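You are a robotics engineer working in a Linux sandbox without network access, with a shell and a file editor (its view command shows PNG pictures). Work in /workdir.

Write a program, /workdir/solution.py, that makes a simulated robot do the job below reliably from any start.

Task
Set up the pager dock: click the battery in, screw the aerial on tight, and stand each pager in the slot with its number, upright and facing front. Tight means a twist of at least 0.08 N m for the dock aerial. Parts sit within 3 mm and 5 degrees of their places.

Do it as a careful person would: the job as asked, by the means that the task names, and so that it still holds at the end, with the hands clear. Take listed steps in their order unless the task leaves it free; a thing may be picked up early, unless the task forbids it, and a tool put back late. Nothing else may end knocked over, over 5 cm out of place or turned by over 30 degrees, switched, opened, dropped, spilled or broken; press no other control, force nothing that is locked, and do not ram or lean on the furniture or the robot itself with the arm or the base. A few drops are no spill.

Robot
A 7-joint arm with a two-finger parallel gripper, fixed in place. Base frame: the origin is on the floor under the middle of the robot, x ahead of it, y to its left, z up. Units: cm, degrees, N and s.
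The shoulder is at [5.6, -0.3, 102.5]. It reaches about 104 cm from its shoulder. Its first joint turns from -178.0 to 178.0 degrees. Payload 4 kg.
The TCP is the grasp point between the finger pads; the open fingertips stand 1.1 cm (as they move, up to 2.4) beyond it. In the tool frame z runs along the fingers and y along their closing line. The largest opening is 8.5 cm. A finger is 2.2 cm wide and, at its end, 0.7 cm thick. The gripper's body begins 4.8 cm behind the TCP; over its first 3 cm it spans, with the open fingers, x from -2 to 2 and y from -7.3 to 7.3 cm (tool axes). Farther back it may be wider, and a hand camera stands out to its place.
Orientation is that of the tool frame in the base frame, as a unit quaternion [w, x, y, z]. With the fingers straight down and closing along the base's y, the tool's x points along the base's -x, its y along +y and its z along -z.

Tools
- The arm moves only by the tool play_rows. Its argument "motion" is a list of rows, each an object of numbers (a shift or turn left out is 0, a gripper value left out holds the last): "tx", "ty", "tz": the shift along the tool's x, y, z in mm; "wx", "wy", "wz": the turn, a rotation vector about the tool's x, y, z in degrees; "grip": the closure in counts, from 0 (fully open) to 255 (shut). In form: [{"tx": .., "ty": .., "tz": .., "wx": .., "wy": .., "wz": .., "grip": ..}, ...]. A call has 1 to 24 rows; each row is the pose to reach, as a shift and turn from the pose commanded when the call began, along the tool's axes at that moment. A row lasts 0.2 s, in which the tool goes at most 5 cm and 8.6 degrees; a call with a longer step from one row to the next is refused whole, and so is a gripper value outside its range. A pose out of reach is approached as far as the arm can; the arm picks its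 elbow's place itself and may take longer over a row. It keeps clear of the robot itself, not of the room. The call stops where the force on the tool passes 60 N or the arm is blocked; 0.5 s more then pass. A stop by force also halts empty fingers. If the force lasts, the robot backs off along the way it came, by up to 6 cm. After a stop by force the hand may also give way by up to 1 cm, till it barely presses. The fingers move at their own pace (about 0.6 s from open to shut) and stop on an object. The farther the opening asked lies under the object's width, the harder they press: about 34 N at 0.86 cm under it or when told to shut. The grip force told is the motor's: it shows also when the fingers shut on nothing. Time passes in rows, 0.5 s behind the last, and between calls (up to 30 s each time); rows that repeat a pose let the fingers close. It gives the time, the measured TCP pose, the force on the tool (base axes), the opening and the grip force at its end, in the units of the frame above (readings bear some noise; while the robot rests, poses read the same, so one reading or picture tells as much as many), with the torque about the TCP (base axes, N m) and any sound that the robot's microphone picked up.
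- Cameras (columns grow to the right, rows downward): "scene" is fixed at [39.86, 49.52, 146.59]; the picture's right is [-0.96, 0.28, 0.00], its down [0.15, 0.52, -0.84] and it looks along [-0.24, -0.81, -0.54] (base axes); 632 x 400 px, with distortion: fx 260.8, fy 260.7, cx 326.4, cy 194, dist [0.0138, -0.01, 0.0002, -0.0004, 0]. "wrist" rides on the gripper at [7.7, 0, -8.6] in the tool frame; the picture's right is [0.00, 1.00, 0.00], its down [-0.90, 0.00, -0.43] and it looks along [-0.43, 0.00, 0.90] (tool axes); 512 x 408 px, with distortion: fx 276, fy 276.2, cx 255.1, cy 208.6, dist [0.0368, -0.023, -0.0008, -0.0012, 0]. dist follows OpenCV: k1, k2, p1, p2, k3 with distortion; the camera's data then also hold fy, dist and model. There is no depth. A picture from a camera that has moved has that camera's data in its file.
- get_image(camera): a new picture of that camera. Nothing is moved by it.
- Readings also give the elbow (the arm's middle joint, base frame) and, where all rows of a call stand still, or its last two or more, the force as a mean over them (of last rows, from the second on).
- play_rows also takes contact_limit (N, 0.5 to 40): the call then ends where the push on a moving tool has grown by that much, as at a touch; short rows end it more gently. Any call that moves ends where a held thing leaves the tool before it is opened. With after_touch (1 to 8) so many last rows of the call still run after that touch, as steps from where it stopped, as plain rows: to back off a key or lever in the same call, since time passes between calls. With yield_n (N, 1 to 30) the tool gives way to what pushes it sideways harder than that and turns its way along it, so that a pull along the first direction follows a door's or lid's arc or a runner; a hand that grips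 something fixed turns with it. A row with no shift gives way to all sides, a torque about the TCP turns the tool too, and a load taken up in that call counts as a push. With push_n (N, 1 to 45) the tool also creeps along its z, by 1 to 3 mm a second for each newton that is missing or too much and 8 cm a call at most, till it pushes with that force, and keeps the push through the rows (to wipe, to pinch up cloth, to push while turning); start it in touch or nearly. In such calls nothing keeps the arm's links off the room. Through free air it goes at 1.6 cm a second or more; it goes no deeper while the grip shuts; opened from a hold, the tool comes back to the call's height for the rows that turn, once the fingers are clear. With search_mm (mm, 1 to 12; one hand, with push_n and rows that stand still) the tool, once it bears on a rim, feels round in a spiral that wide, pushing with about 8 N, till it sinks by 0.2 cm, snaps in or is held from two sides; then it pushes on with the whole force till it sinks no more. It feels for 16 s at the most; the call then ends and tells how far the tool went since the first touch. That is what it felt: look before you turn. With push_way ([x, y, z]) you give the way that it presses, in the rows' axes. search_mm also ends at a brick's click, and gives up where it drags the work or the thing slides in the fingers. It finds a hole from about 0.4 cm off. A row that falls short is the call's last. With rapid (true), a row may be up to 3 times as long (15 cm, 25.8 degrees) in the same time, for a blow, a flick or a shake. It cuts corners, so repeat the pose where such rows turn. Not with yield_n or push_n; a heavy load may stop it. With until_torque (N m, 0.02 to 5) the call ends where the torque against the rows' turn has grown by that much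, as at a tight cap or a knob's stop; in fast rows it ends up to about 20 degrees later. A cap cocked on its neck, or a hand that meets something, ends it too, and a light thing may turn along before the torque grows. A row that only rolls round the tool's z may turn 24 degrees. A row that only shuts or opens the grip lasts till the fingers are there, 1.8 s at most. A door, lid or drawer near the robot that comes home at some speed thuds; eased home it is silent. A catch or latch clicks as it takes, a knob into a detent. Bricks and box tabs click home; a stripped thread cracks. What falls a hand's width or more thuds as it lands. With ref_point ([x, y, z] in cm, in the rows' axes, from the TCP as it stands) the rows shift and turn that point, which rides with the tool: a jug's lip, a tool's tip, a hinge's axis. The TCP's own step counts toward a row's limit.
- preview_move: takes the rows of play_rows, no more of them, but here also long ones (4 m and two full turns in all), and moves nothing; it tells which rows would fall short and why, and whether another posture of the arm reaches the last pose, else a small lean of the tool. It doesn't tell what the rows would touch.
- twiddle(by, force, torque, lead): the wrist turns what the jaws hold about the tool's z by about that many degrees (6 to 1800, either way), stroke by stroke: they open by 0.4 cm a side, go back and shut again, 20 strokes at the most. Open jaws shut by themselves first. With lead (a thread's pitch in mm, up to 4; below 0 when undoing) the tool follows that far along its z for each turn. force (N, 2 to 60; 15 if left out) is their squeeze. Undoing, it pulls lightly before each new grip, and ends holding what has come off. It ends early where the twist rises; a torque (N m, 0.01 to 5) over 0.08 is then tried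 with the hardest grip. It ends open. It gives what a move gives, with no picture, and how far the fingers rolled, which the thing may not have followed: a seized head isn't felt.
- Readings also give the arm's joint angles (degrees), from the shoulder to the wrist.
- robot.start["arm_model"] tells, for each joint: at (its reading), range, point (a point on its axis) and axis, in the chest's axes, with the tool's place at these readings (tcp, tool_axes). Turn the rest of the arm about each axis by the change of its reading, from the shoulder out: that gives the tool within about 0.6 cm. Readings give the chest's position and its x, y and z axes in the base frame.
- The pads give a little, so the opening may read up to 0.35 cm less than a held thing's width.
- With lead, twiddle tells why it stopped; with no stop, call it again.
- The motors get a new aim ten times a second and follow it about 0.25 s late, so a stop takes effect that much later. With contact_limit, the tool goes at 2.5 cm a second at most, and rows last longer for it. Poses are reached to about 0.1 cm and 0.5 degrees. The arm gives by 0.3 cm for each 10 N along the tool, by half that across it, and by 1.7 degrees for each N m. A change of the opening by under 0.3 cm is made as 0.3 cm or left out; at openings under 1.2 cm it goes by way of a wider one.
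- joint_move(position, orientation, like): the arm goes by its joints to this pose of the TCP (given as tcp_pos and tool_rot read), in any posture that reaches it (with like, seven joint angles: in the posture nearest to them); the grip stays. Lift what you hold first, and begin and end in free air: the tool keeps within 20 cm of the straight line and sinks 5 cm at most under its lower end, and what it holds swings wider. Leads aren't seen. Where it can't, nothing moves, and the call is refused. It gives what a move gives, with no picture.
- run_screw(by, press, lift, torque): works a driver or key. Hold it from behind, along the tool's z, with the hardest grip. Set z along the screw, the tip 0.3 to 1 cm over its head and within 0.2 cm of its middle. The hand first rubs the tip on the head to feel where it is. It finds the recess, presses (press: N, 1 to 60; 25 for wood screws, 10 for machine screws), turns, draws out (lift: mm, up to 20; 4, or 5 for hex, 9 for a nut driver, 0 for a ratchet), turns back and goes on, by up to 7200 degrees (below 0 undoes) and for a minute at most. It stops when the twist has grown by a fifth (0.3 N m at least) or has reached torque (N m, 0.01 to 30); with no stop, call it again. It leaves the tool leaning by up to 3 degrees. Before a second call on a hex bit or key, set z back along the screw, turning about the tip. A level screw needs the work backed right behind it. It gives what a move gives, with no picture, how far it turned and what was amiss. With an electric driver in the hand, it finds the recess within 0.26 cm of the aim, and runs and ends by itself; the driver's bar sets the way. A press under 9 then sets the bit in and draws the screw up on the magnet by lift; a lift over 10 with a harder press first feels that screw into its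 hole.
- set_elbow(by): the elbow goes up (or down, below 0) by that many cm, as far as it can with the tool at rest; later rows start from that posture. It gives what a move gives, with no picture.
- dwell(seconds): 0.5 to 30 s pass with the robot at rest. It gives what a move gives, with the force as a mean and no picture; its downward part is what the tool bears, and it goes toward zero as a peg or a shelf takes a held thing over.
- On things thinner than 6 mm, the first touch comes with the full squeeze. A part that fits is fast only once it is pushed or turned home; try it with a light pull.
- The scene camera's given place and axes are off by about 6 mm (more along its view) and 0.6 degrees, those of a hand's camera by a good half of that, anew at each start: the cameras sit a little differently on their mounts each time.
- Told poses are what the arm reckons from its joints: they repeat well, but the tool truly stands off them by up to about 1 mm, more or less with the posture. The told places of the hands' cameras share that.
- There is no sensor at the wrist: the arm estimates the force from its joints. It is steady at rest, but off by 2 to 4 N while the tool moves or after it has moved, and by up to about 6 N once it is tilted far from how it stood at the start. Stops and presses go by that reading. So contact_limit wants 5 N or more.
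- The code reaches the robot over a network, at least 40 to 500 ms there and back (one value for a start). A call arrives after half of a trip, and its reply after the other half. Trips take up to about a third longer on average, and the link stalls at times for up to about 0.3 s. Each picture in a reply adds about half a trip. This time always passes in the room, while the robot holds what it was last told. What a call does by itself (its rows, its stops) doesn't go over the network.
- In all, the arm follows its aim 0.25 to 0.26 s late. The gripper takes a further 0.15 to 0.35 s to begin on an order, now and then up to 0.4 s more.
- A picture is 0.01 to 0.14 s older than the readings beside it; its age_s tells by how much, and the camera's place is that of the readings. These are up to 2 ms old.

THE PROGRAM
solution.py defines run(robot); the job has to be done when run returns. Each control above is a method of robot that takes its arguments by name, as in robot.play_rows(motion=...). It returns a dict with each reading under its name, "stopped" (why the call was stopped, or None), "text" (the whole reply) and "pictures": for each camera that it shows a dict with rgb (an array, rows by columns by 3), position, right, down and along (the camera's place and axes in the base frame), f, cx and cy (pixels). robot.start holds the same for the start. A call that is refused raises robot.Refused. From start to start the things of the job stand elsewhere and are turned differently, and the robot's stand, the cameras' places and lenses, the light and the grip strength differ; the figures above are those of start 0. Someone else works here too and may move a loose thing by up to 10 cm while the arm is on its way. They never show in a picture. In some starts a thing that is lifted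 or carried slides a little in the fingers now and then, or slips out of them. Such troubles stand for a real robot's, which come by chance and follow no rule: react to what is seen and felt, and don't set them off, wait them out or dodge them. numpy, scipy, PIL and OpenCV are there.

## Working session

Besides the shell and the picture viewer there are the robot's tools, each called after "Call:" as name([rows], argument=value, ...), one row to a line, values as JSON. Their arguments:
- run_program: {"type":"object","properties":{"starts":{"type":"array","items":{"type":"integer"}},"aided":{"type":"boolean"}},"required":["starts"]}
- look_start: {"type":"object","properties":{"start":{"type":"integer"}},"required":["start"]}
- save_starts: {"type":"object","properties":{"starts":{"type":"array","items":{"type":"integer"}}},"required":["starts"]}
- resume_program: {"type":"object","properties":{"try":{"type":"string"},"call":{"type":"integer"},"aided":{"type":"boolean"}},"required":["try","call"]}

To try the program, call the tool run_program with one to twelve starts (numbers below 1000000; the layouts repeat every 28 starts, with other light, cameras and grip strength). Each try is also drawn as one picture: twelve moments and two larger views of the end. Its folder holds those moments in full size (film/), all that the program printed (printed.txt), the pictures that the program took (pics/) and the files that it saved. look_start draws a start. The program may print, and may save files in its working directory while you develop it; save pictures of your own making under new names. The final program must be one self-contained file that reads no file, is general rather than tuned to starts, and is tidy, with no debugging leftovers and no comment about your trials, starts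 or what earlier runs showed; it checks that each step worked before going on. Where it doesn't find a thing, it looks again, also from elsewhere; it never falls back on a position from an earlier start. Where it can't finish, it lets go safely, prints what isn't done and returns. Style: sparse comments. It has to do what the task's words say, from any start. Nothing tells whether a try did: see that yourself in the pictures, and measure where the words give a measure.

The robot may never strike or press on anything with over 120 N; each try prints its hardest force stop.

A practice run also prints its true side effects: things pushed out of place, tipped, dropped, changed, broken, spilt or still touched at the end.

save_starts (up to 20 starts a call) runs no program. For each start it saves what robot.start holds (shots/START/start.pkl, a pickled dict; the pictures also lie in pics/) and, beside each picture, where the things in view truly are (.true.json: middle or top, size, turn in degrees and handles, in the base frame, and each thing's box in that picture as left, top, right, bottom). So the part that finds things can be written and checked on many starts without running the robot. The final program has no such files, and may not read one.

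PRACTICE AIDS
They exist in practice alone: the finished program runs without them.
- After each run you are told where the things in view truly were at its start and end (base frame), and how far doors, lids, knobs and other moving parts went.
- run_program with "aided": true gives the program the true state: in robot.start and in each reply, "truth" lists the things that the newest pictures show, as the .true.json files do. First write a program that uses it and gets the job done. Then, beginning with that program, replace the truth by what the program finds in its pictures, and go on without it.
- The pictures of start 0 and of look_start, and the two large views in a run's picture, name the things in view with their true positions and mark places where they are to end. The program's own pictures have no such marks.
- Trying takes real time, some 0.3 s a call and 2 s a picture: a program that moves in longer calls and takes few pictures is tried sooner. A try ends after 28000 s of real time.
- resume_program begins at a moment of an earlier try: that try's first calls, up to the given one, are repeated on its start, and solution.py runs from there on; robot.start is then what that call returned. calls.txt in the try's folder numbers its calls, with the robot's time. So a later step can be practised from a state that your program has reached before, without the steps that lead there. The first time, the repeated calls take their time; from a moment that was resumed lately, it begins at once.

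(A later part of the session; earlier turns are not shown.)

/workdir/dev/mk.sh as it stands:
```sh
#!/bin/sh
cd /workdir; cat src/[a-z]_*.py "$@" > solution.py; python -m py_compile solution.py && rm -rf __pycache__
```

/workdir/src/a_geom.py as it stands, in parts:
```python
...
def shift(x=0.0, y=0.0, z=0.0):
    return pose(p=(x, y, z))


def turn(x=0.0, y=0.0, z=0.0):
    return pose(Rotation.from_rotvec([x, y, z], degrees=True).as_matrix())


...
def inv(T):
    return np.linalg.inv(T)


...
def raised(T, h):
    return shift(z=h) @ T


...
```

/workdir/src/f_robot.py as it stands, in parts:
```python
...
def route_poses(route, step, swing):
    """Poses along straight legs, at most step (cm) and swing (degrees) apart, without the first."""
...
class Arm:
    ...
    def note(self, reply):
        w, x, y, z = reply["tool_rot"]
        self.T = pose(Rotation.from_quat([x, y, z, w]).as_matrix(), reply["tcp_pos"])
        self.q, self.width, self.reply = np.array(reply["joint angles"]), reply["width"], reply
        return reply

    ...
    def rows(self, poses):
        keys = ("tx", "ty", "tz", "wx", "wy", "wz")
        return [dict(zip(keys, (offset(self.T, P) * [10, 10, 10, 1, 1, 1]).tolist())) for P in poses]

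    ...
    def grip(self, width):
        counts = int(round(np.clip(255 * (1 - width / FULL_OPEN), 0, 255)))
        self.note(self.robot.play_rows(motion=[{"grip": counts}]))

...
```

```bash
cd /workdir && cat runs/011_start25/o.txt | cut -c1-150
```

```text
0 e [0. 0. 0.] [0. 0. 0.] F [-0.8 -2.5 -1.8] M [ 0.5  -0.16  0.01] Mtool -0.04 
dwell e [ 0.01 -0.02 -0.04] [0. 0. 0.] F [-1.1 -3.  -2.2] M [ 0.54 -0.21  0.04] Mtool -0.08 
dwell e [ 0.01 -0.02 -0.04] [0. 0. 0.] F [-1.1 -3.  -2.2] M [ 0.54 -0.21  0.05] Mtool -0.09 
down1 e [ 0.01 -0.01  0.  ] [0. 0. 0.] F [-0.  -1.3  0.3] M [0.16 0.06 0.26] Mtool -0.24 
down1 e [-0.04 -0.04  0.02] [0. 0. 0.] F [ 0.5 -1.6  1. ] M [0.23 0.16 0.11] Mtool -0.07 
down1 e [ 0.04 -0.03 -0.04] [0. 0. 0.] F [ 0.1 -3.1  1.4] M [0.47 0.08 0.14] Mtool -0.12 
down1 e [ 0.04 -0.01 -0.02] [0. 0. 0.] F [-0.  -2.5  0.7] M [ 0.42 -0.02  0.12] Mtool -0.12 
still e [ 0.04 -0.01  0.02] [ 0.15 -0.06 -0.01] F [ 0.1 -2.6  0.6] M [ 0.43 -0.01  0.11] Mtool -0.11 
still e [ 0.04 -0.01  0.01] [0. 0. 0.] F [-0.  -2.5  0.5] M [ 0.41 -0.01  0.11] Mtool -0.11 
up1 e [ 0.04 -0.01 -0.04] [ 0.15 -0.06 -0.01] F [-0.8 -2.8 -0.1] M [ 0.48 -0.21 -0.14] Mtool 0.09 
up1 e [ 0.05 -0.02 -0.04] [0. 0. 0.] F [-0.2 -2.6 -0.5] M [ 0.38 -0.04 -0.16] Mtool 0.15 
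x+.05 e [-0.   -0.01 -0.06] [0. 0. 0.] F [-0.2 -2.8 -0.4] M [ 0.4  -0.03 -0.16] Mtool 0.15 
x+.05 e [-0.05 -0.01 -0.05] [ 0.15 -0.06 -0.01] F [-0.1 -2.5 -0.5] M [ 0.38 -0.03 -0.16] Mtool 0.15 
x+.05 e [-0.02 -0.06 -0.06] [0.11 0.04 0.  ] F [-0.1 -2.7  0. ] M [ 0.35  0.02 -0.1 ] Mtool 0.1 
x+.05 e [-0.01 -0.01 -0.04] [0. 0. 0.] F [-0.6 -3.1  0.6] M [ 0.42 -0.02 -0.04] Mtool 0.04 
x+.05 e [-0.07 -0.   -0.04] [0. 0. 0.] F [-0.4 -3.1  0.6] M [ 0.4  -0.01 -0.04] Mtool 0.04 
x-.05 e [ 0.01 -0.06  0.05] [ 0.15 -0.06 -0.01] F [-0.4 -3.5 -0.1] M [ 0.52 -0.02 -0.06] Mtool 0.06 
x-.05 e [ 0.06 -0.04  0.02] [0. 0. 0.] F [-0.2 -3.5 -0.2] M [ 0.52 -0.01 -0.05] Mtool 0.05 
x-.05 e [0.03 0.04 0.04] [0. 0. 0.] F [-0.7 -3.3  0. ] M [ 0.53 -0.08  0.  ] Mtool -0.02 
x-.05 e [ 0.01 -0.04 -0.02] [0. 0. 0.] F [-0.4 -2.6 -0.1] M [0.5  0.04 0.  ] Mtool 0.01 
x-.05 e [ 0.    0.   -0.01] [0. 0. 0.] F [-0.2 -2.9  0. ] M [0.49 0.06 0.01] Mtool 0.0 
y+.05 e [ 0.01 -0.04 -0.02] [0. 0. 0.] F [-0.4 -2.9  0. ] M [0.5  0.04 0.  ] Mtool 0.01 
y+.05 e [ 0.01 -0.09 -0.01] [0. 0. 0.] F [-0.1 -2.8 -0.1] M [0.48 0.06 0.01] Mtool 0.0 
y+.05 e [-0.01  0.01  0.  ] [0. 0. 0.] F [-0.9 -3.2  0.7] M [ 0.57 -0.09 -0.03] Mtool 0.01 
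y+.05 e [-0.01 -0.05  0.01] [ 0.15 -0.06 -0.01] F [-1.  -3.3  0.9] M [ 0.58 -0.1  -0.03] Mtool 0.01 
y-.05 e [-0.01 -0.    0.  ] [0. 0. 0.] F [-0.8 -3.1  0.8] M [ 0.56 -0.09 -0.03] Mtool 0.01 
y-.05 e [-0.01  0.05  0.  ] [0. 0. 0.] F [-0.9 -3.2  0.9] M [ 0.57 -0.09 -0.03] Mtool 0.01 
y-.05 e [-0.   -0.04  0.02] [ 0.15 -0.06 -0.01] F [-1.  -2.5  1.1] M [ 0.43 -0.11 -0.02] Mtool -0.0 
y-.05 e [-0.01  0.02  0.  ] [0. 0. 0.] F [-0.9 -2.6  1.1] M [ 0.45 -0.09 -0.01] Mtool -0.01 
roll10 e [ 0.01 -0.    0.02] [ 0.03 -0.16 -0.17] F [-0.8 -1.2  0.4] M [ 0.17 -0.01  0.01] Mtool -0.01 
roll10 e [ 0.05 -0.01 -0.07] [ 0.07 -0.11 -0.29] F [ 0.1 -1.6 -0.3] M [ 0.24 -0.01  0.02] Mtool -0.02 
roll10 e [ 0.02 -0.01 -0.05] [ 0.13 -0.35 -0.07] F [-1.2 -2.8  0.6] M [ 0.41 -0.16  0.06] Mtool -0.09 
roll2 e [-0.02  0.01 -0.04] [ 0.05 -0.11 -0.02] F [ 0.8 -2.2  2.3] M [0.25 0.12 0.17] Mtool -0.14 
roll2 e [ 0.01 -0.01 -0.02] [-0.09 -0.08 -0.23] F [ 1.  -1.3  2.4] M [0.05 0.09 0.01] Mtool 0.01 
roll-2 e [ 0.    0.01 -0.01] [ 0.51  0.08 -0.24] F [ 1.3 -3.3  1.7] M [0.4  0.16 0.06] Mtool -0.02 
roll-2 e [-0.03 -0.03  0.01] [ 0.17  0.14 -0.27] F [-1.8 -3.2  1.5] M [ 0.46 -0.19  0.04] Mtool -0.08 
roll-10 e [-0.04 -0.03 -0.04] [ 0.15  0.03 -0.27] F [-0.3 -4.5  0.9] M [ 0.62 -0.03  0.08] Mtool -0.08 
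roll-10 e [ 0.04 -0.04  0.01] [ 0.1  -0.01 -0.16] F [-1.1 -2.7  1.9] M [ 0.24 -0.11  0.  ] Mtool -0.02 
roll-10 e [-0.01 -0.04  0.  ] [ 0.19 -0.17 -0.02] F [ 0.8 -3.9 -0.9] M [0.53 0.13 0.01] Mtool 0.02 
spin10 e [-0.   -0.01  0.  ] [ 0.24 -0.01 -0.05] F [-1.6 -2.3  0.8] M [ 0.37 -0.11  0.05] Mtool -0.06 
spin10 e [-0.04 -0.01 -0.02] [0.26 0.17 0.1 ] F [-1.2 -2.6  2.2] M [ 0.31 -0.13  0.04] Mtool -0.04 
spin10 e [ 0.05  0.01 -0.05] [ 0.13 -0.16 -0.04] F [-0.6 -1.8  2.3] M [ 0.2  -0.04 -0.09] Mtool 0.1 
spin2 e [-0.02 -0.05 -0.03] [ 0.25 -0.1  -0.08] F [-1.3 -3.3  2.7] M [ 0.46 -0.18  0.13] Mtool -0.11 
spin2 e [-0.01 -0.04  0.02] [ 0.26 -0.17  0.03] F [-0.4 -3.5  2.7] M [ 0.45 -0.04  0.08] Mtool -0.03 
spin-2 e [ 0.02 -0.04 -0.03] [ 0.16 -0.21 -0.26] F [ 0.4 -4.3  3.5] M [0.61 0.08 0.18] Mtool -0.09 
spin-2 e [ 0.02 -0.04 -0.05] [ 0.14 -0.26 -0.14] F [-0.6 -3.7  3.1] M [ 0.54 -0.    0.09] Mtool -0.03 
spin-10 e [-0.04 -0.02  0.01] [ 0.27 -0.26 -0.36] F [-1.4 -3.   0.1] M [ 0.53 -0.11 -0.01] Mtool 0.03 
spin-10 e [-0.04 -0.04  0.02] [ 0.28 -0.08 -0.42] F [ 0.1 -0.7  0. ] M [0.11 0.01 0.01] Mtool -0.0 
spin-10 e [ 0.01 -0.04 -0.01] [ 0.45 -0.18 -0.02] F [-0.8 -2.5 -1.8] M [ 0.43 -0.05 -0.01] Mtool 0.0 
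dwell e [ 0.01 -0.05 -0.01] [ 0.3  -0.12 -0.01] F [-0.6 -2.6 -1.7] M [ 0.43 -0.04 -0.01] Mtool 0.0 
dwell e [ 0.01 -0.04 -0.01] [ 0.3  -0.12 -0.01] F [-1.  -2.5 -1.6] M [ 0.42 -0.07 -0.02] Mtool 0.01 
back e [0.03 0.06 0.02] [-0.27  0.07 -0.13] F [-0.2 -1.2  0.1] M [ 0.19 -0.08 -0.02] Mtool 0.0 
roll until0.1 e [ 0.02  0.02 -0.02] [-0.2  -4.32 20.08] F [-0.3 -2.7  1.2] M [ 0.31 -0.03  0.05] Mtool -0.05 stopped in row 10: the torque grew by the
back e [-0.04  0.06  0.02] [-0.33 -0.02  0.13] F [-0.9 -2.3  0.4] M [ 0.33 -0.25  0.06] Mtool -0.14 
spin until0.1 e [-0.04 -0.02 -0.02] [-0.09  0.34  0.15] F [-0.9 -2.6  1.1] M [ 0.35 -0.05  0.04] Mtool -0.05 
back e [ 0.01 -0.    0.03] [ 0.16 -0.35  0.07] F [-0.9 -2.1 -0.5] M [ 0.35 -0.05  0.01] Mtool -0.02 
roll until0.2 e [-0.01  0.02 -0.03] [ 0.09 -0.34 -0.15] F [ 0.1 -3.7 -0.5] M [ 0.6  -0.01  0.  ] Mtool 0.0 
back e [0.04 0.02 0.03] [-0.23 -0.23 -0.01] F [-0.1 -0.5 -0.1] M [0.06 0.06 0.  ] Mtool 0.0 
spin until0.2 e [-0.01  0.02  0.02] [-0.18  0.28  0.14] F [-0.2 -2.3 -1.4] M [ 0.45 -0.1   0.  ] Mtool -0.02 
back e [ 0.04 -0.05 -0.01] [-0.1   0.01 -0.12] F [-0.4 -2.1  0. ] M [ 0.36 -0.08  0.04] Mtool -0.06 
roll until0.3 e [ 0.04 -0.04 -0.02] [ 0.22 -0.14  0.1 ] F [-0.1 -2.3 -0.3] M [ 0.29 -0.04 -0.02] Mtool 0.01 
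back e [ 0.03  0.   -0.02] [-0.2  -0.06  0.  ] F [-0.9 -1.2 -0.6] M [ 0.16 -0.16 -0.02] Mtool -0.03 
spin until0.3 e [0.01 0.01 0.02] [-0.2  -0.09 -0.35] F [-0.5 -2.9  1. ] M [ 0.35 -0.13 -0.01] Mtool -0.02 
 [18.61, -13.49, 140.3]
chest position: [0.02, 0.01, 102.47]
chest axes: [[1.0, 0.0, 0.0], [0.0, 1.0, 0.0], [0.0, 0.0, 1.0]]
fingers rolled: 0.0
strokes: 0
stopped: the jaws are shut, and hold nothing
```

```bash
cd /workdir && sed -n 62,66p runs/010_start25/calls.txt && cat > dev/x4.py <<'EOF'
def run(robot):
    a=Arm.__new__(Arm); a.robot=robot; a.note(robot.start); f=open('o.txt','w')
    def tr():
        t={x['name']:x for x in a.reply.get('truth',[])}
        return [(t[n]['centre'],t[n]['yaw'],t[n]['tilt']) for n in ('dock aerial','pager dock') if n in t]
    def rep(tag):
        r=a.reply; print(tag,round(a.T[2,3],2),'F',*r['wrist_force'],'Mz',r['torque'][2],'w',r['width'],*tr(),(r['stopped'] or '')[:30],[l for l in r['text'].split('\n') if 'heard' in l] or '',file=f)
    rep('start')
    C=a.T.copy(); axis=shift(*C[:3,3])
    def at(d,dz=0): return raised(axis@turn(z=d)@inv(axis)@C,dz)
    def go(P,**k):
        nonlocal aim
        keep=a.T; a.T=aim; rows=a.rows(route_poses([aim,P],1,5)); a.note(robot.play_rows(motion=rows,**k)); aim=P
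    aim=C; dz=0
    for s in range(14):
        a.grip(3.2); go(at(45,dz)); a.grip(1.9); rep(f'shut{s}')
        for d in (15,-15,-45):
            dz-=0.1/12; go(at(d,dz)); rep(d)
        if a.reply['torque'][2]>0.45: break
    f.close()
EOF
dev/mk.sh dev/x4.py
```

```text
62 92.7 s play_rows
63 92.8 s get_image
64 97.4 s play_rows
65 97.5 s get_image
66 108.9 s twiddle
```

Call:
resume_program(try="010_start25", call=64, aided=true)

```text
start 25: the program ran to its end; ended at 270 s after 84 calls; force stops 0; side effects: dock aerial is still touched; picture: runs/012_start25/film.png
truly, at the start (base frame, cm): number six pager middle [53.8, -6.0, 91.6], turned -164.0 degrees; number three pager middle [42.4, -10.3, 91.6], turned -129.0 degrees; number eight pager middle [35.5, -16.8, 91.6], turned -136.0 degrees; number one pager middle [29.7, -20.9, 91.6], turned -134.0 degrees; number four pager middle [26.8, -27.8, 91.6], turned -139.0 degrees; number seven pager middle [19.2, -32.1, 91.6], turned -133.0 degrees; number two pager middle [53.5, -19.9, 91.6], turned -136.0 degrees; number five pager middle [27.6, -42.0, 91.6], turned -140.0 degrees; dock battery middle [38.5, -50.7, 92.0], turned -58.0 degrees; dock aerial middle [57.7, -16.5, 94.4], turned -117.0 degrees; lid middle [61.9, -26.5, 111.9], turned -135.0 degrees; pager dock middle [45.6, -32.9, 93.1], turned -135.0 degrees; water bottle middle [61.9, -26.5, 101.5], turned -135.0 degrees; lid middle [69.8, -18.8, 102.5], turned -135.0 degrees; takeaway cup middle [69.7, -18.7, 96.5], turned -135.0 degrees
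truly, at the end (base frame, cm): number six pager middle [53.8, -6.0, 91.6], turned -164.0 degrees; number three pager middle [42.4, -10.3, 91.6], turned -129.0 degrees; number eight pager middle [35.5, -16.8, 91.6], turned -136.0 degrees; number one pager middle [29.7, -20.9, 91.6], turned -134.0 degrees; number four pager middle [26.8, -27.8, 91.6], turned -139.0 degrees; number seven pager middle [19.2, -32.1, 91.6], turned -133.0 degrees; number two pager middle [53.5, -19.9, 91.6], turned -136.0 degrees; number five pager middle [27.6, -42.0, 91.6], turned -140.0 degrees; dock battery middle [53.1, -36.0, 94.3], turned -135.0 degrees; dock aerial middle [47.2, -42.2, 97.1], turned 14.0 degrees; pager dock middle [45.6, -32.9, 93.1], turned -135.0 degrees; rubber stamp middle [59.4, -41.0, 94.8], turned -135.0 degrees; ink pad middle [70.3, -46.2, 91.6], turned -135.0 degrees; slip printer middle [61.4, -67.0, 96.5], turned -135.0 degrees; ink pad lid middle [75.4, -51.3, 91.3], turned to 180.0 degrees (shut 0.0, open 180.0); order card middle [75.0, -31.1, 90.9], turned -135.0 degrees
truly, parts that move: microwave door turns from 0 (shut) to 100 (open) degrees: 0 at the start, 0 to 0 on the way, 0 at the end; ink pad lid turns from 0 (shut) to 180 (open) degrees: 180 at the start, 180 to 180 on the way, 180 at the end
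```

```bash
cd /workdir && cat runs/012*/o.txt | cut -c1-150
```

```text
start 96.76 F -2.8 0.7 0.6 Mz 0.26 w 2.21 ([47.2, -42.2, 97.4], -162.0, 0) ([45.6, -32.8, 93.1], -135.0, 0) stopped in row 19: the force o 
shut0 96.79 F -1.3 3.1 0.4 Mz -0.05 w 2.15 ([47.2, -42.2, 97.4], -162.0, 0) ([45.6, -32.8, 93.1], -135.0, 0)  
15 96.79 F -1.7 0.9 0.1 Mz 0.02 w 2.15 ([47.2, -42.2, 97.4], 168.0, 0) ([45.6, -32.8, 93.1], -135.0, 0)  
-15 96.76 F -3.5 -1.3 -1.5 Mz 0.14 w 2.15 ([47.2, -42.2, 97.4], 137.0, 0) ([45.6, -32.8, 93.1], -135.0, 0)  
-45 96.74 F -6.1 2.5 1.1 Mz 0.13 w 2.15 ([47.2, -42.2, 97.4], 107.0, 0) ([45.6, -32.8, 93.1], -135.0, 0)  
shut1 96.82 F -1.0 2.0 0.0 Mz -0.04 w 2.15 ([47.2, -42.2, 97.4], 107.0, 0) ([45.6, -32.8, 93.1], -135.0, 0)  
15 96.78 F -0.1 -0.5 1.5 Mz 0.07 w 2.15 ([47.2, -42.2, 97.4], 77.0, 0) ([45.6, -32.8, 93.1], -135.0, 0)  
-15 96.76 F -2.5 -1.4 -0.7 Mz 0.02 w 2.15 ([47.2, -42.2, 97.4], 47.0, 0) ([45.6, -32.8, 93.1], -135.0, 0)  
-45 96.76 F -4.5 -0.3 1.1 Mz 0.05 w 2.15 ([47.2, -42.2, 97.4], 16.0, 0) ([45.6, -32.8, 93.1], -135.0, 0)  
shut2 96.75 F -2.3 0.9 -1.0 Mz -0.02 w 2.15 ([47.2, -42.2, 97.4], 16.0, 0) ([45.6, -32.8, 93.1], -135.0, 0)  
15 96.72 F -2.4 0.0 1.5 Mz 0.02 w 2.15 ([47.2, -42.2, 97.4], -14.0, 0) ([45.6, -32.8, 93.1], -135.0, 0)  
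-15 96.71 F 0.2 0.6 1.2 Mz -0.13 w 2.15 ([47.2, -42.2, 97.4], -44.0, 0) ([45.6, -32.8, 93.1], -135.0, 0)  
-45 96.68 F -3.7 -3.2 0.5 Mz 0.02 w 2.15 ([47.2, -42.2, 97.3], -74.0, 0) ([45.6, -32.8, 93.1], -135.0, 0)  
shut3 96.69 F -0.8 3.3 0.6 Mz -0.06 w 2.15 ([47.2, -42.2, 97.3], -74.0, 0) ([45.6, -32.9, 93.1], -135.0, 0)  
15 96.67 F -1.0 -2.1 0.9 Mz 0.02 w 2.15 ([47.2, -42.2, 97.3], -104.0, 0) ([45.6, -32.9, 93.1], -135.0, 0)  
-15 96.65 F -3.1 0.0 0.0 Mz 0.2 w 2.15 ([47.2, -42.2, 97.3], -134.0, 0) ([45.6, -32.9, 93.1], -135.0, 0)  
-45 96.63 F -4.1 -1.8 0.0 Mz 0.19 w 2.15 ([47.2, -42.2, 97.3], -165.0, 0) ([45.6, -32.9, 93.1], -135.0, 0)  
shut4 96.66 F -1.3 1.4 0.9 Mz -0.05 w 2.15 ([47.2, -42.2, 97.3], -165.0, 0) ([45.6, -32.9, 93.1], -135.0, 0)  
15 96.64 F -2.5 0.8 1.7 Mz -0.03 w 2.15 ([47.2, -42.2, 97.3], 165.0, 0) ([45.6, -32.9, 93.1], -135.0, 0)  
-15 96.63 F -4.2 0.4 0.6 Mz -0.03 w 2.15 ([47.2, -42.2, 97.3], 135.0, 0) ([45.6, -32.9, 93.1], -135.0, 0)  
-45 96.63 F -3.8 -1.2 -0.2 Mz 0.13 w 2.15 ([47.2, -42.2, 97.3], 105.0, 0) ([45.6, -32.9, 93.1], -135.0, 0)  
shut5 96.66 F -3.9 3.1 1.6 Mz -0.05 w 2.15 ([47.2, -42.2, 97.3], 105.0, 0) ([45.6, -32.9, 93.1], -135.0, 0)  
15 96.63 F -3.8 1.1 0.1 Mz -0.05 w 2.15 ([47.2, -42.2, 97.3], 75.0, 0) ([45.6, -32.9, 93.1], -135.0, 0)  
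-15 96.62 F -3.8 -0.3 0.4 Mz 0.01 w 2.15 ([47.2, -42.2, 97.3], 45.0, 0) ([45.6, -32.9, 93.1], -135.0, 0)  
-45 96.63 F -5.9 1.0 1.9 Mz 0.03 w 2.15 ([47.2, -42.2, 97.3], 15.0, 0) ([45.6, -32.9, 93.1], -135.0, 0)  
shut6 96.59 F -1.3 2.5 0.4 Mz -0.02 w 2.15 ([47.2, -42.2, 97.3], 14.0, 0) ([45.6, -32.9, 93.1], -135.0, 0)  
15 96.55 F -1.5 1.6 0.8 Mz -0.11 w 2.15 ([47.2, -42.2, 97.3], -16.0, 0) ([45.6, -32.9, 93.1], -135.0, 0)  
-15 96.55 F -0.8 -2.4 2.1 Mz 0.01 w 2.15 ([47.2, -42.2, 97.3], -46.0, 0) ([45.6, -32.9, 93.1], -135.0, 0)  
-45 96.53 F -4.4 -1.6 0.9 Mz 0.26 w 2.15 ([47.2, -42.2, 97.2], -76.0, 0) ([45.6, -32.9, 93.1], -135.0, 0)  
shut7 96.59 F -0.3 0.5 1.6 Mz -0.01 w 2.15 ([47.2, -42.2, 97.2], -76.0, 0) ([45.6, -32.9, 93.1], -135.0, 0)  
15 96.54 F -0.3 -3.7 -0.5 Mz 0.07 w 2.15 ([47.2, -42.2, 97.2], -106.0, 0) ([45.6, -32.9, 93.1], -135.0, 0)  
-15 96.54 F -3.6 -1.3 0.2 Mz 0.21 w 2.15 ([47.2, -42.2, 97.2], -136.0, 0) ([45.6, -32.9, 93.1], -135.0, 0)  
-45 96.49 F -3.7 -1.2 1.5 Mz 0.05 w 2.15 ([47.2, -42.2, 97.2], -166.0, 0) ([45.6, -32.9, 93.1], -135.0, 0)  
shut8 96.55 F -0.8 1.2 -0.7 Mz -0.01 w 2.15 ([47.2, -42.2, 97.2], -166.0, 0) ([45.6, -32.9, 93.1], -135.0, 0)  
15 96.52 F -3.1 1.3 -1.2 Mz 0.09 w 2.15 ([47.2, -42.2, 97.2], 164.0, 0) ([45.6, -32.9, 93.1], -135.0, 0)  
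-15 96.52 F -1.4 -0.9 -0.4 Mz -0.01 w 2.15 ([47.2, -42.2, 97.2], 134.0, 0) ([45.6, -32.9, 93.1], -135.0, 0)  
-45 96.49 F -5.3 -0.2 -0.8 Mz 0.1 w 2.15 ([47.2, -42.2, 97.2], 104.0, 0) ([45.6, -32.9, 93.1], -135.0, 0)  
shut9 96.51 F -2.6 3.5 2.6 Mz -0.08 w 2.15 ([47.2, -42.2, 97.2], 104.0, 0) ([45.6, -32.9, 93.1], -135.0, 0)  
15 96.5 F -1.5 -1.3 0.5 Mz -0.04 w 2.15 ([47.2, -42.2, 97.2], 74.0, 0) ([45.6, -32.9, 93.1], -135.0, 0)  
-15 96.49 F -2.1 -3.6 -0.8 Mz 0.05 w 2.15 ([47.2, -42.2, 97.2], 44.0, 0) ([45.6, -32.9, 93.1], -135.0, 0)  
-45 96.47 F -3.6 -0.6 0.5 Mz 0.06 w 2.15 ([47.2, -42.2, 97.2], 14.0, 0) ([45.6, -32.9, 93.1], -135.0, 0)  
shut10 96.53 F -1.2 2.0 -0.1 Mz 0.07 w 2.15 ([47.2, -42.2, 97.2], 13.0, 0) ([45.6, -32.9, 93.1], -135.0, 0)  
15 96.5 F -1.7 2.9 -0.3 Mz -0.16 w 2.15 ([47.2, -42.2, 97.2], -16.0, 0) ([45.6, -32.9, 93.1], -135.0, 0)  
-15 96.48 F 0.1 -0.5 -0.3 Mz -0.13 w 2.15 ([47.2, -42.2, 97.2], -46.0, 0) ([45.6, -32.9, 93.1], -135.0, 0)  
-45 96.45 F -4.5 -1.0 -0.2 Mz 0.25 w 2.15 ([47.2, -42.2, 97.1], -76.0, 0) ([45.6, -32.9, 93.1], -135.0, 0)  
shut11 96.54 F -2.6 5.6 2.5 Mz -0.14 w 2.15 ([47.2, -42.2, 97.1], -77.0, 0) ([45.6, -32.9, 93.1], -135.0, 0)  
15 96.53 F -1.0 0.4 1.1 Mz -0.02 w 2.15 ([47.2, -42.2, 97.1], -107.0, 0) ([45.6, -32.9, 93.1], -135.0, 0)  
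-15 96.49 F -5.6 -0.8 1.7 Mz 0.06 w 2.15 ([47.2, -42.2, 97.1], -136.0, 0) ([45.6, -32.9, 93.1], -135.0, 0)  
-45 96.47 F -4.0 -2.8 0.6 Mz 0.14 w 2.15 ([47.2, -42.2, 97.1], -167.0, 0) ([45.6, -32.9, 93.1], -135.0, 0)  
shut12 96.43 F -2.0 3.9 0.6 Mz -0.08 w 2.15 ([47.2, -42.2, 97.1], -167.0, 0) ([45.6, -32.9, 93.1], -135.0, 0)  
15 96.43 F -1.6 2.4 0.0 Mz 0.02 w 2.15 ([47.2, -42.2, 97.1], 163.0, 0) ([45.6, -32.9, 93.1], -135.0, 0)  
-15 96.41 F -3.5 1.4 -0.4 Mz 0.02 w 2.15 ([47.2, -42.2, 97.1], 134.0, 0) ([45.6, -32.9, 93.1], -135.0, 0)  
-45 96.37 F -7.1 1.2 2.9 Mz 0.0 w 2.15 ([47.2, -42.2, 97.1], 104.0, 0) ([45.6, -32.9, 93.1], -135.0, 0)  
shut13 96.38 F -3.9 3.1 1.2 Mz -0.01 w 2.15 ([47.2, -42.2, 97.1], 104.0, 0) ([45.6, -32.9, 93.1], -135.0, 0)  
15 96.39 F -1.1 0.7 -0.4 Mz 0.03 w 2.15 ([47.2, -42.2, 97.1], 74.0, 0) ([45.6, -32.9, 93.1], -135.0, 0)  
-15 96.35 F -5.3 -1.9 -1.8 Mz 0.22 w 2.15 ([47.2, -42.2, 97.1], 44.0, 0) ([45.6, -32.9, 93.1], -135.0, 0)  
-45 96.32 F -4.1 -2.2 0.0 Mz 0.04 w 2.15 ([47.2, -42.2, 97.1], 14.0, 0) ([45.6, -32.9, 93.1], -135.0, 0)  
```

```bash
cd /workdir && sed -i 's/for s in range(14):/for s in range(30):/; s/if a.reply\[.torque.\]\[2\]>0.45: break/hi=locals().get("hi",0)+(a.reply["torque"][2]>0.4)\n        if hi>=3: break/' dev/x4.py && tail -8 dev/x4.py && dev/mk.sh dev/x4.py
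```

```text
    aim=C; dz=0
    for s in range(30):
        a.grip(3.2); go(at(45,dz)); a.grip(1.9); rep(f'shut{s}')
        for d in (15,-15,-45):
            dz-=0.1/12; go(at(d,dz)); rep(d)
        hi=locals().get("hi",0)+(a.reply["torque"][2]>0.4)
        if hi>=3: break
    f.close()
```

Call:
resume_program(try="010_start25", call=64, aided=true)

```text
start 25: the program ran to its end; ended at 476 s after 180 calls; force stops 0; side effects: dock aerial is still touched; picture: runs/013_start25/film.png
truly, at the start (base frame, cm): number six pager middle [53.8, -6.0, 91.6], turned -164.0 degrees; number three pager middle [42.4, -10.3, 91.6], turned -129.0 degrees; number eight pager middle [35.5, -16.8, 91.6], turned -136.0 degrees; number one pager middle [29.7, -20.9, 91.6], turned -134.0 degrees; number four pager middle [26.8, -27.8, 91.6], turned -139.0 degrees; number seven pager middle [19.2, -32.1, 91.6], turned -133.0 degrees; number two pager middle [53.5, -19.9, 91.6], turned -136.0 degrees; number five pager middle [27.6, -42.0, 91.6], turned -140.0 degrees; dock battery middle [38.5, -50.7, 92.0], turned -58.0 degrees; dock aerial middle [57.7, -16.5, 94.4], turned -117.0 degrees; lid middle [61.9, -26.5, 111.9], turned -135.0 degrees; pager dock middle [45.6, -32.9, 93.1], turned -135.0 degrees; water bottle middle [61.9, -26.5, 101.5], turned -135.0 degrees; lid middle [69.8, -18.8, 102.5], turned -135.0 degrees; takeaway cup middle [69.7, -18.7, 96.5], turned -135.0 degrees
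truly, at the end (base frame, cm): number six pager middle [53.8, -6.0, 91.6], turned -164.0 degrees; number three pager middle [42.4, -10.3, 91.6], turned -129.0 degrees; number eight pager middle [35.5, -16.8, 91.6], turned -136.0 degrees; number one pager middle [29.7, -20.9, 91.6], turned -134.0 degrees; number four pager middle [26.8, -27.8, 91.6], turned -139.0 degrees; number seven pager middle [19.2, -32.1, 91.6], turned -133.0 degrees; number two pager middle [53.5, -19.9, 91.6], turned -136.0 degrees; number five pager middle [27.6, -42.0, 91.6], turned -140.0 degrees; dock battery middle [52.3, -36.3, 94.3], turned -138.0 degrees; dock aerial middle [46.1, -42.1, 97.0], turned -166.0 degrees; pager dock middle [45.1, -32.7, 93.1], turned -139.0 degrees; rubber stamp middle [59.4, -41.0, 94.8], turned -135.0 degrees; water bottle middle [61.9, -26.5, 101.5], turned -135.0 degrees; ink pad middle [70.3, -46.2, 91.6], turned -135.0 degrees; slip printer middle [61.4, -67.0, 96.5], turned -135.0 degrees; ink pad lid middle [75.4, -51.3, 91.3], turned to 180.0 degrees (shut 0.0, open 180.0)
truly, parts that move: ink pad lid turns from 0 (shut) to 180 (open) degrees: 180 at the start, 180 to 180 on the way, 180 at the end
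```

```bash
cd /workdir && ls runs | tail -2; tail -n +57 runs/013*/o.txt | cut -c1-150 | head -50
```

```text
012_start25
013_start25
-45 96.33 F -3.4 4.4 -0.2 Mz 0.17 w 2.15 ([47.4, -42.2, 97.1], 14.0, 0) ([45.8, -32.8, 93.1], -134.0, 0)  
shut14 96.4 F -3.3 5.0 0.9 Mz -0.09 w 2.15 ([47.4, -42.2, 97.1], 14.0, 0) ([45.8, -32.8, 93.1], -134.0, 0)  
15 96.38 F -4.2 5.8 0.8 Mz -0.05 w 2.15 ([47.4, -42.2, 97.1], -16.0, 0) ([45.8, -32.8, 93.1], -134.0, 0)  
-15 96.36 F -1.9 7.0 2.5 Mz 0.01 w 2.15 ([47.4, -42.1, 97.1], -46.0, 0) ([45.8, -32.8, 93.1], -134.0, 0)  
-45 96.36 F -4.7 4.4 -0.3 Mz 0.24 w 2.15 ([47.4, -42.1, 97.0], -76.0, 0) ([45.8, -32.8, 93.1], -134.0, 0)  
shut15 96.36 F -0.8 4.0 -0.1 Mz -0.02 w 2.15 ([47.4, -42.2, 97.0], -76.0, 0) ([45.8, -32.8, 93.1], -134.0, 0)  
15 96.34 F -3.6 5.6 0.8 Mz -0.07 w 2.15 ([47.4, -42.2, 97.0], -106.0, 0) ([45.8, -32.8, 93.1], -134.0, 0)  
-15 96.31 F -2.2 1.9 0.9 Mz 0.1 w 2.15 ([47.4, -42.2, 97.0], -136.0, 0) ([45.8, -32.8, 93.1], -134.0, 0)  
-45 96.29 F -3.6 0.8 1.9 Mz 0.32 w 2.15 ([47.4, -42.1, 97.0], -161.0, 0) ([45.8, -32.8, 93.1], -134.0, 0)  
shut16 96.4 F -0.7 6.1 3.3 Mz -0.25 w 2.15 ([47.4, -42.2, 97.0], -161.0, 0) ([45.8, -32.8, 93.1], -134.0, 0)  
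15 96.37 F -0.8 4.1 1.8 Mz 0.18 w 2.15 ([47.4, -42.1, 97.0], -161.0, 0) ([45.8, -32.8, 93.1], -134.0, 0)  
-15 96.36 F -2.5 1.9 0.6 Mz 0.39 w 2.15 ([47.4, -42.1, 97.0], -161.0, 0) ([45.8, -32.8, 93.1], -134.0, 0)  
-45 96.36 F -2.3 -0.9 -0.4 Mz 0.35 w 2.15 ([47.4, -42.1, 97.0], -161.0, 0) ([45.7, -32.8, 93.1], -134.0, 0)  
shut17 96.32 F -2.3 5.9 0.7 Mz -0.08 w 2.15 ([47.4, -42.2, 97.0], -161.0, 0) ([45.7, -32.8, 93.1], -134.0, 0)  
15 96.27 F 0.4 0.5 0.6 Mz 0.28 w 2.15 ([47.3, -42.2, 97.0], -162.0, 0) ([45.7, -32.8, 93.1], -135.0, 0)  
-15 96.27 F -0.2 -2.2 0.6 Mz 0.25 w 2.15 ([47.3, -42.2, 97.0], -162.0, 0) ([45.7, -32.8, 93.1], -135.0, 0)  
-45 96.28 F -1.9 -1.9 -1.4 Mz 0.31 w 2.15 ([47.3, -42.2, 97.0], -162.0, 0) ([45.7, -32.8, 93.1], -135.0, 0)  
shut18 96.26 F -1.7 3.7 2.5 Mz 0.01 w 2.15 ([47.3, -42.2, 97.0], -162.0, 0) ([45.7, -32.8, 93.1], -135.0, 0)  
15 96.24 F 1.3 -0.2 2.0 Mz 0.12 w 2.15 ([47.2, -42.2, 97.0], -162.0, 0) ([45.7, -32.8, 93.1], -135.0, 0)  
-15 96.24 F -0.2 -0.7 1.4 Mz 0.14 w 2.15 ([47.2, -42.2, 97.0], -162.0, 0) ([45.7, -32.8, 93.1], -135.0, 0)  
-45 96.23 F -3.8 0.1 -0.2 Mz 0.34 w 2.15 ([47.2, -42.2, 97.0], -162.0, 0) ([45.7, -32.8, 93.1], -135.0, 0)  
shut19 96.23 F -2.2 3.5 -0.2 Mz 0.01 w 2.15 ([47.2, -42.2, 97.0], -162.0, 0) ([45.7, -32.8, 93.1], -135.0, 0)  
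15 96.23 F -0.5 1.2 -0.5 Mz 0.19 w 2.15 ([47.2, -42.2, 97.0], -162.0, 0) ([45.6, -32.8, 93.1], -135.0, 0)  
-15 96.23 F -1.4 -4.1 -1.0 Mz 0.29 w 2.15 ([47.2, -42.2, 97.0], -162.0, 0) ([45.6, -32.8, 93.1], -135.0, 0)  
-45 96.24 F -6.4 -2.1 0.2 Mz 0.36 w 2.15 ([47.1, -42.1, 97.0], -162.0, 0) ([45.6, -32.8, 93.1], -135.0, 0)  
shut20 96.28 F -1.8 4.6 1.5 Mz -0.01 w 2.15 ([47.1, -42.1, 97.0], -162.0, 0) ([45.6, -32.8, 93.1], -135.0, 0)  
15 96.24 F -3.9 2.7 -0.2 Mz 0.29 w 2.15 ([47.1, -42.1, 97.0], -162.0, 0) ([45.6, -32.8, 93.1], -135.0, 0)  
-15 96.25 F -2.2 -2.1 0.6 Mz 0.23 w 2.15 ([47.1, -42.1, 97.0], -162.0, 0) ([45.6, -32.8, 93.1], -135.0, 0)  
-45 96.26 F -4.7 -4.4 0.0 Mz 0.11 w 2.15 ([47.1, -41.9, 97.0], -162.0, 0) ([45.6, -32.6, 93.1], -135.0, 0)  
shut21 96.2 F -4.5 7.6 3.2 Mz -0.07 w 2.15 ([47.1, -41.9, 97.0], -162.0, 0) ([45.6, -32.6, 93.1], -135.0, 0)  
15 96.15 F -1.3 4.0 1.5 Mz 0.18 w 2.11 ([47.1, -41.9, 97.0], -162.0, 0) ([45.6, -32.6, 93.1], -135.0, 0)  
-15 96.16 F -3.5 -2.0 0.3 Mz 0.29 w 2.15 ([47.1, -41.9, 97.0], -162.0, 0) ([45.6, -32.6, 93.1], -135.0, 0)  
-45 96.15 F -4.7 -3.2 0.4 Mz 0.25 w 2.15 ([47.1, -41.9, 97.0], -162.0, 0) ([45.6, -32.6, 93.1], -135.0, 0)  
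shut22 96.2 F -4.6 5.8 2.8 Mz 0.2 w 2.15 ([47.1, -41.9, 97.0], -162.0, 0) ([45.6, -32.6, 93.1], -135.0, 0)  
15 96.2 F 1.2 2.6 1.8 Mz 0.27 w 2.15 ([47.1, -41.9, 97.0], -162.0, 0) ([45.6, -32.6, 93.1], -135.0, 0)  
-15 96.2 F -1.6 -1.9 0.7 Mz 0.07 w 2.05 ([46.8, -41.9, 97.0], -163.0, 0) ([45.5, -32.5, 93.1], -136.0, 0)  
-45 96.23 F -0.8 2.0 -0.2 Mz -0.01 w 2.11 ([46.8, -41.7, 97.0], -163.0, 0) ([45.5, -32.4, 93.1], -136.0, 0) stopped in row 5: the held thi 
shut23 96.28 F -5.7 12.2 4.7 Mz -0.03 w 2.15 ([46.8, -41.8, 97.0], -163.0, 0) ([45.5, -32.4, 93.1], -136.0, 0)  
15 96.25 F -1.3 11.2 2.2 Mz -0.01 w 2.15 ([46.8, -41.9, 97.0], -163.0, 0) ([45.5, -32.5, 93.1], -136.0, 0)  
-15 96.23 F 1.3 5.1 2.3 Mz 0.1 w 2.15 ([46.8, -41.9, 97.0], -163.0, 0) ([45.5, -32.5, 93.1], -136.0, 0)  
-45 96.23 F -4.1 1.5 1.3 Mz 0.24 w 2.11 ([46.8, -41.9, 97.0], -163.0, 0) ([45.5, -32.5, 93.1], -136.0, 0)  
shut24 96.22 F -3.0 10.7 2.9 Mz 0.01 w 2.15 ([46.8, -41.9, 97.0], -163.0, 0) ([45.5, -32.5, 93.1], -136.0, 0)  
15 96.18 F -6.2 10.4 2.4 Mz 0.14 w 2.15 ([46.9, -42.0, 97.0], -163.0, 0) ([45.5, -32.7, 93.1], -136.0, 0)  
-15 96.18 F 1.8 4.8 -0.1 Mz 0.06 w 2.15 ([46.9, -42.0, 97.0], -163.0, 0) ([45.5, -32.7, 93.1], -136.0, 0)  
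-45 96.18 F -1.1 -1.1 0.0 Mz 0.16 w 2.11 ([46.8, -42.0, 97.0], -164.0, 0) ([45.5, -32.7, 93.1], -137.0, 0)  
shut25 96.16 F -5.0 10.3 3.8 Mz -0.14 w 2.15 ([46.8, -42.0, 97.0], -163.0, 0) ([45.5, -32.7, 93.1], -137.0, 0)  
15 96.12 F -1.2 4.8 2.8 Mz 0.04 w 2.15 ([46.8, -42.0, 97.0], -164.0, 0) ([45.5, -32.7, 93.1], -137.0, 0)  
-15 96.13 F 2.6 2.7 1.6 Mz 0.12 w 2.15 ([46.8, -42.0, 97.0], -164.0, 0) ([45.5, -32.7, 93.1], -137.0, 0)  
-45 96.13 F -4.1 0.6 -1.2 Mz 0.22 w 2.11 ([46.7, -42.1, 97.0], -164.0, 0) ([45.4, -32.7, 93.1], -137.0, 0)  
shut26 96.16 F -6.2 8.3 3.4 Mz 0.08 w 2.15 ([46.7, -42.1, 97.0], -164.0, 0) ([45.4, -32.7, 93.1], -137.0, 0)  
```

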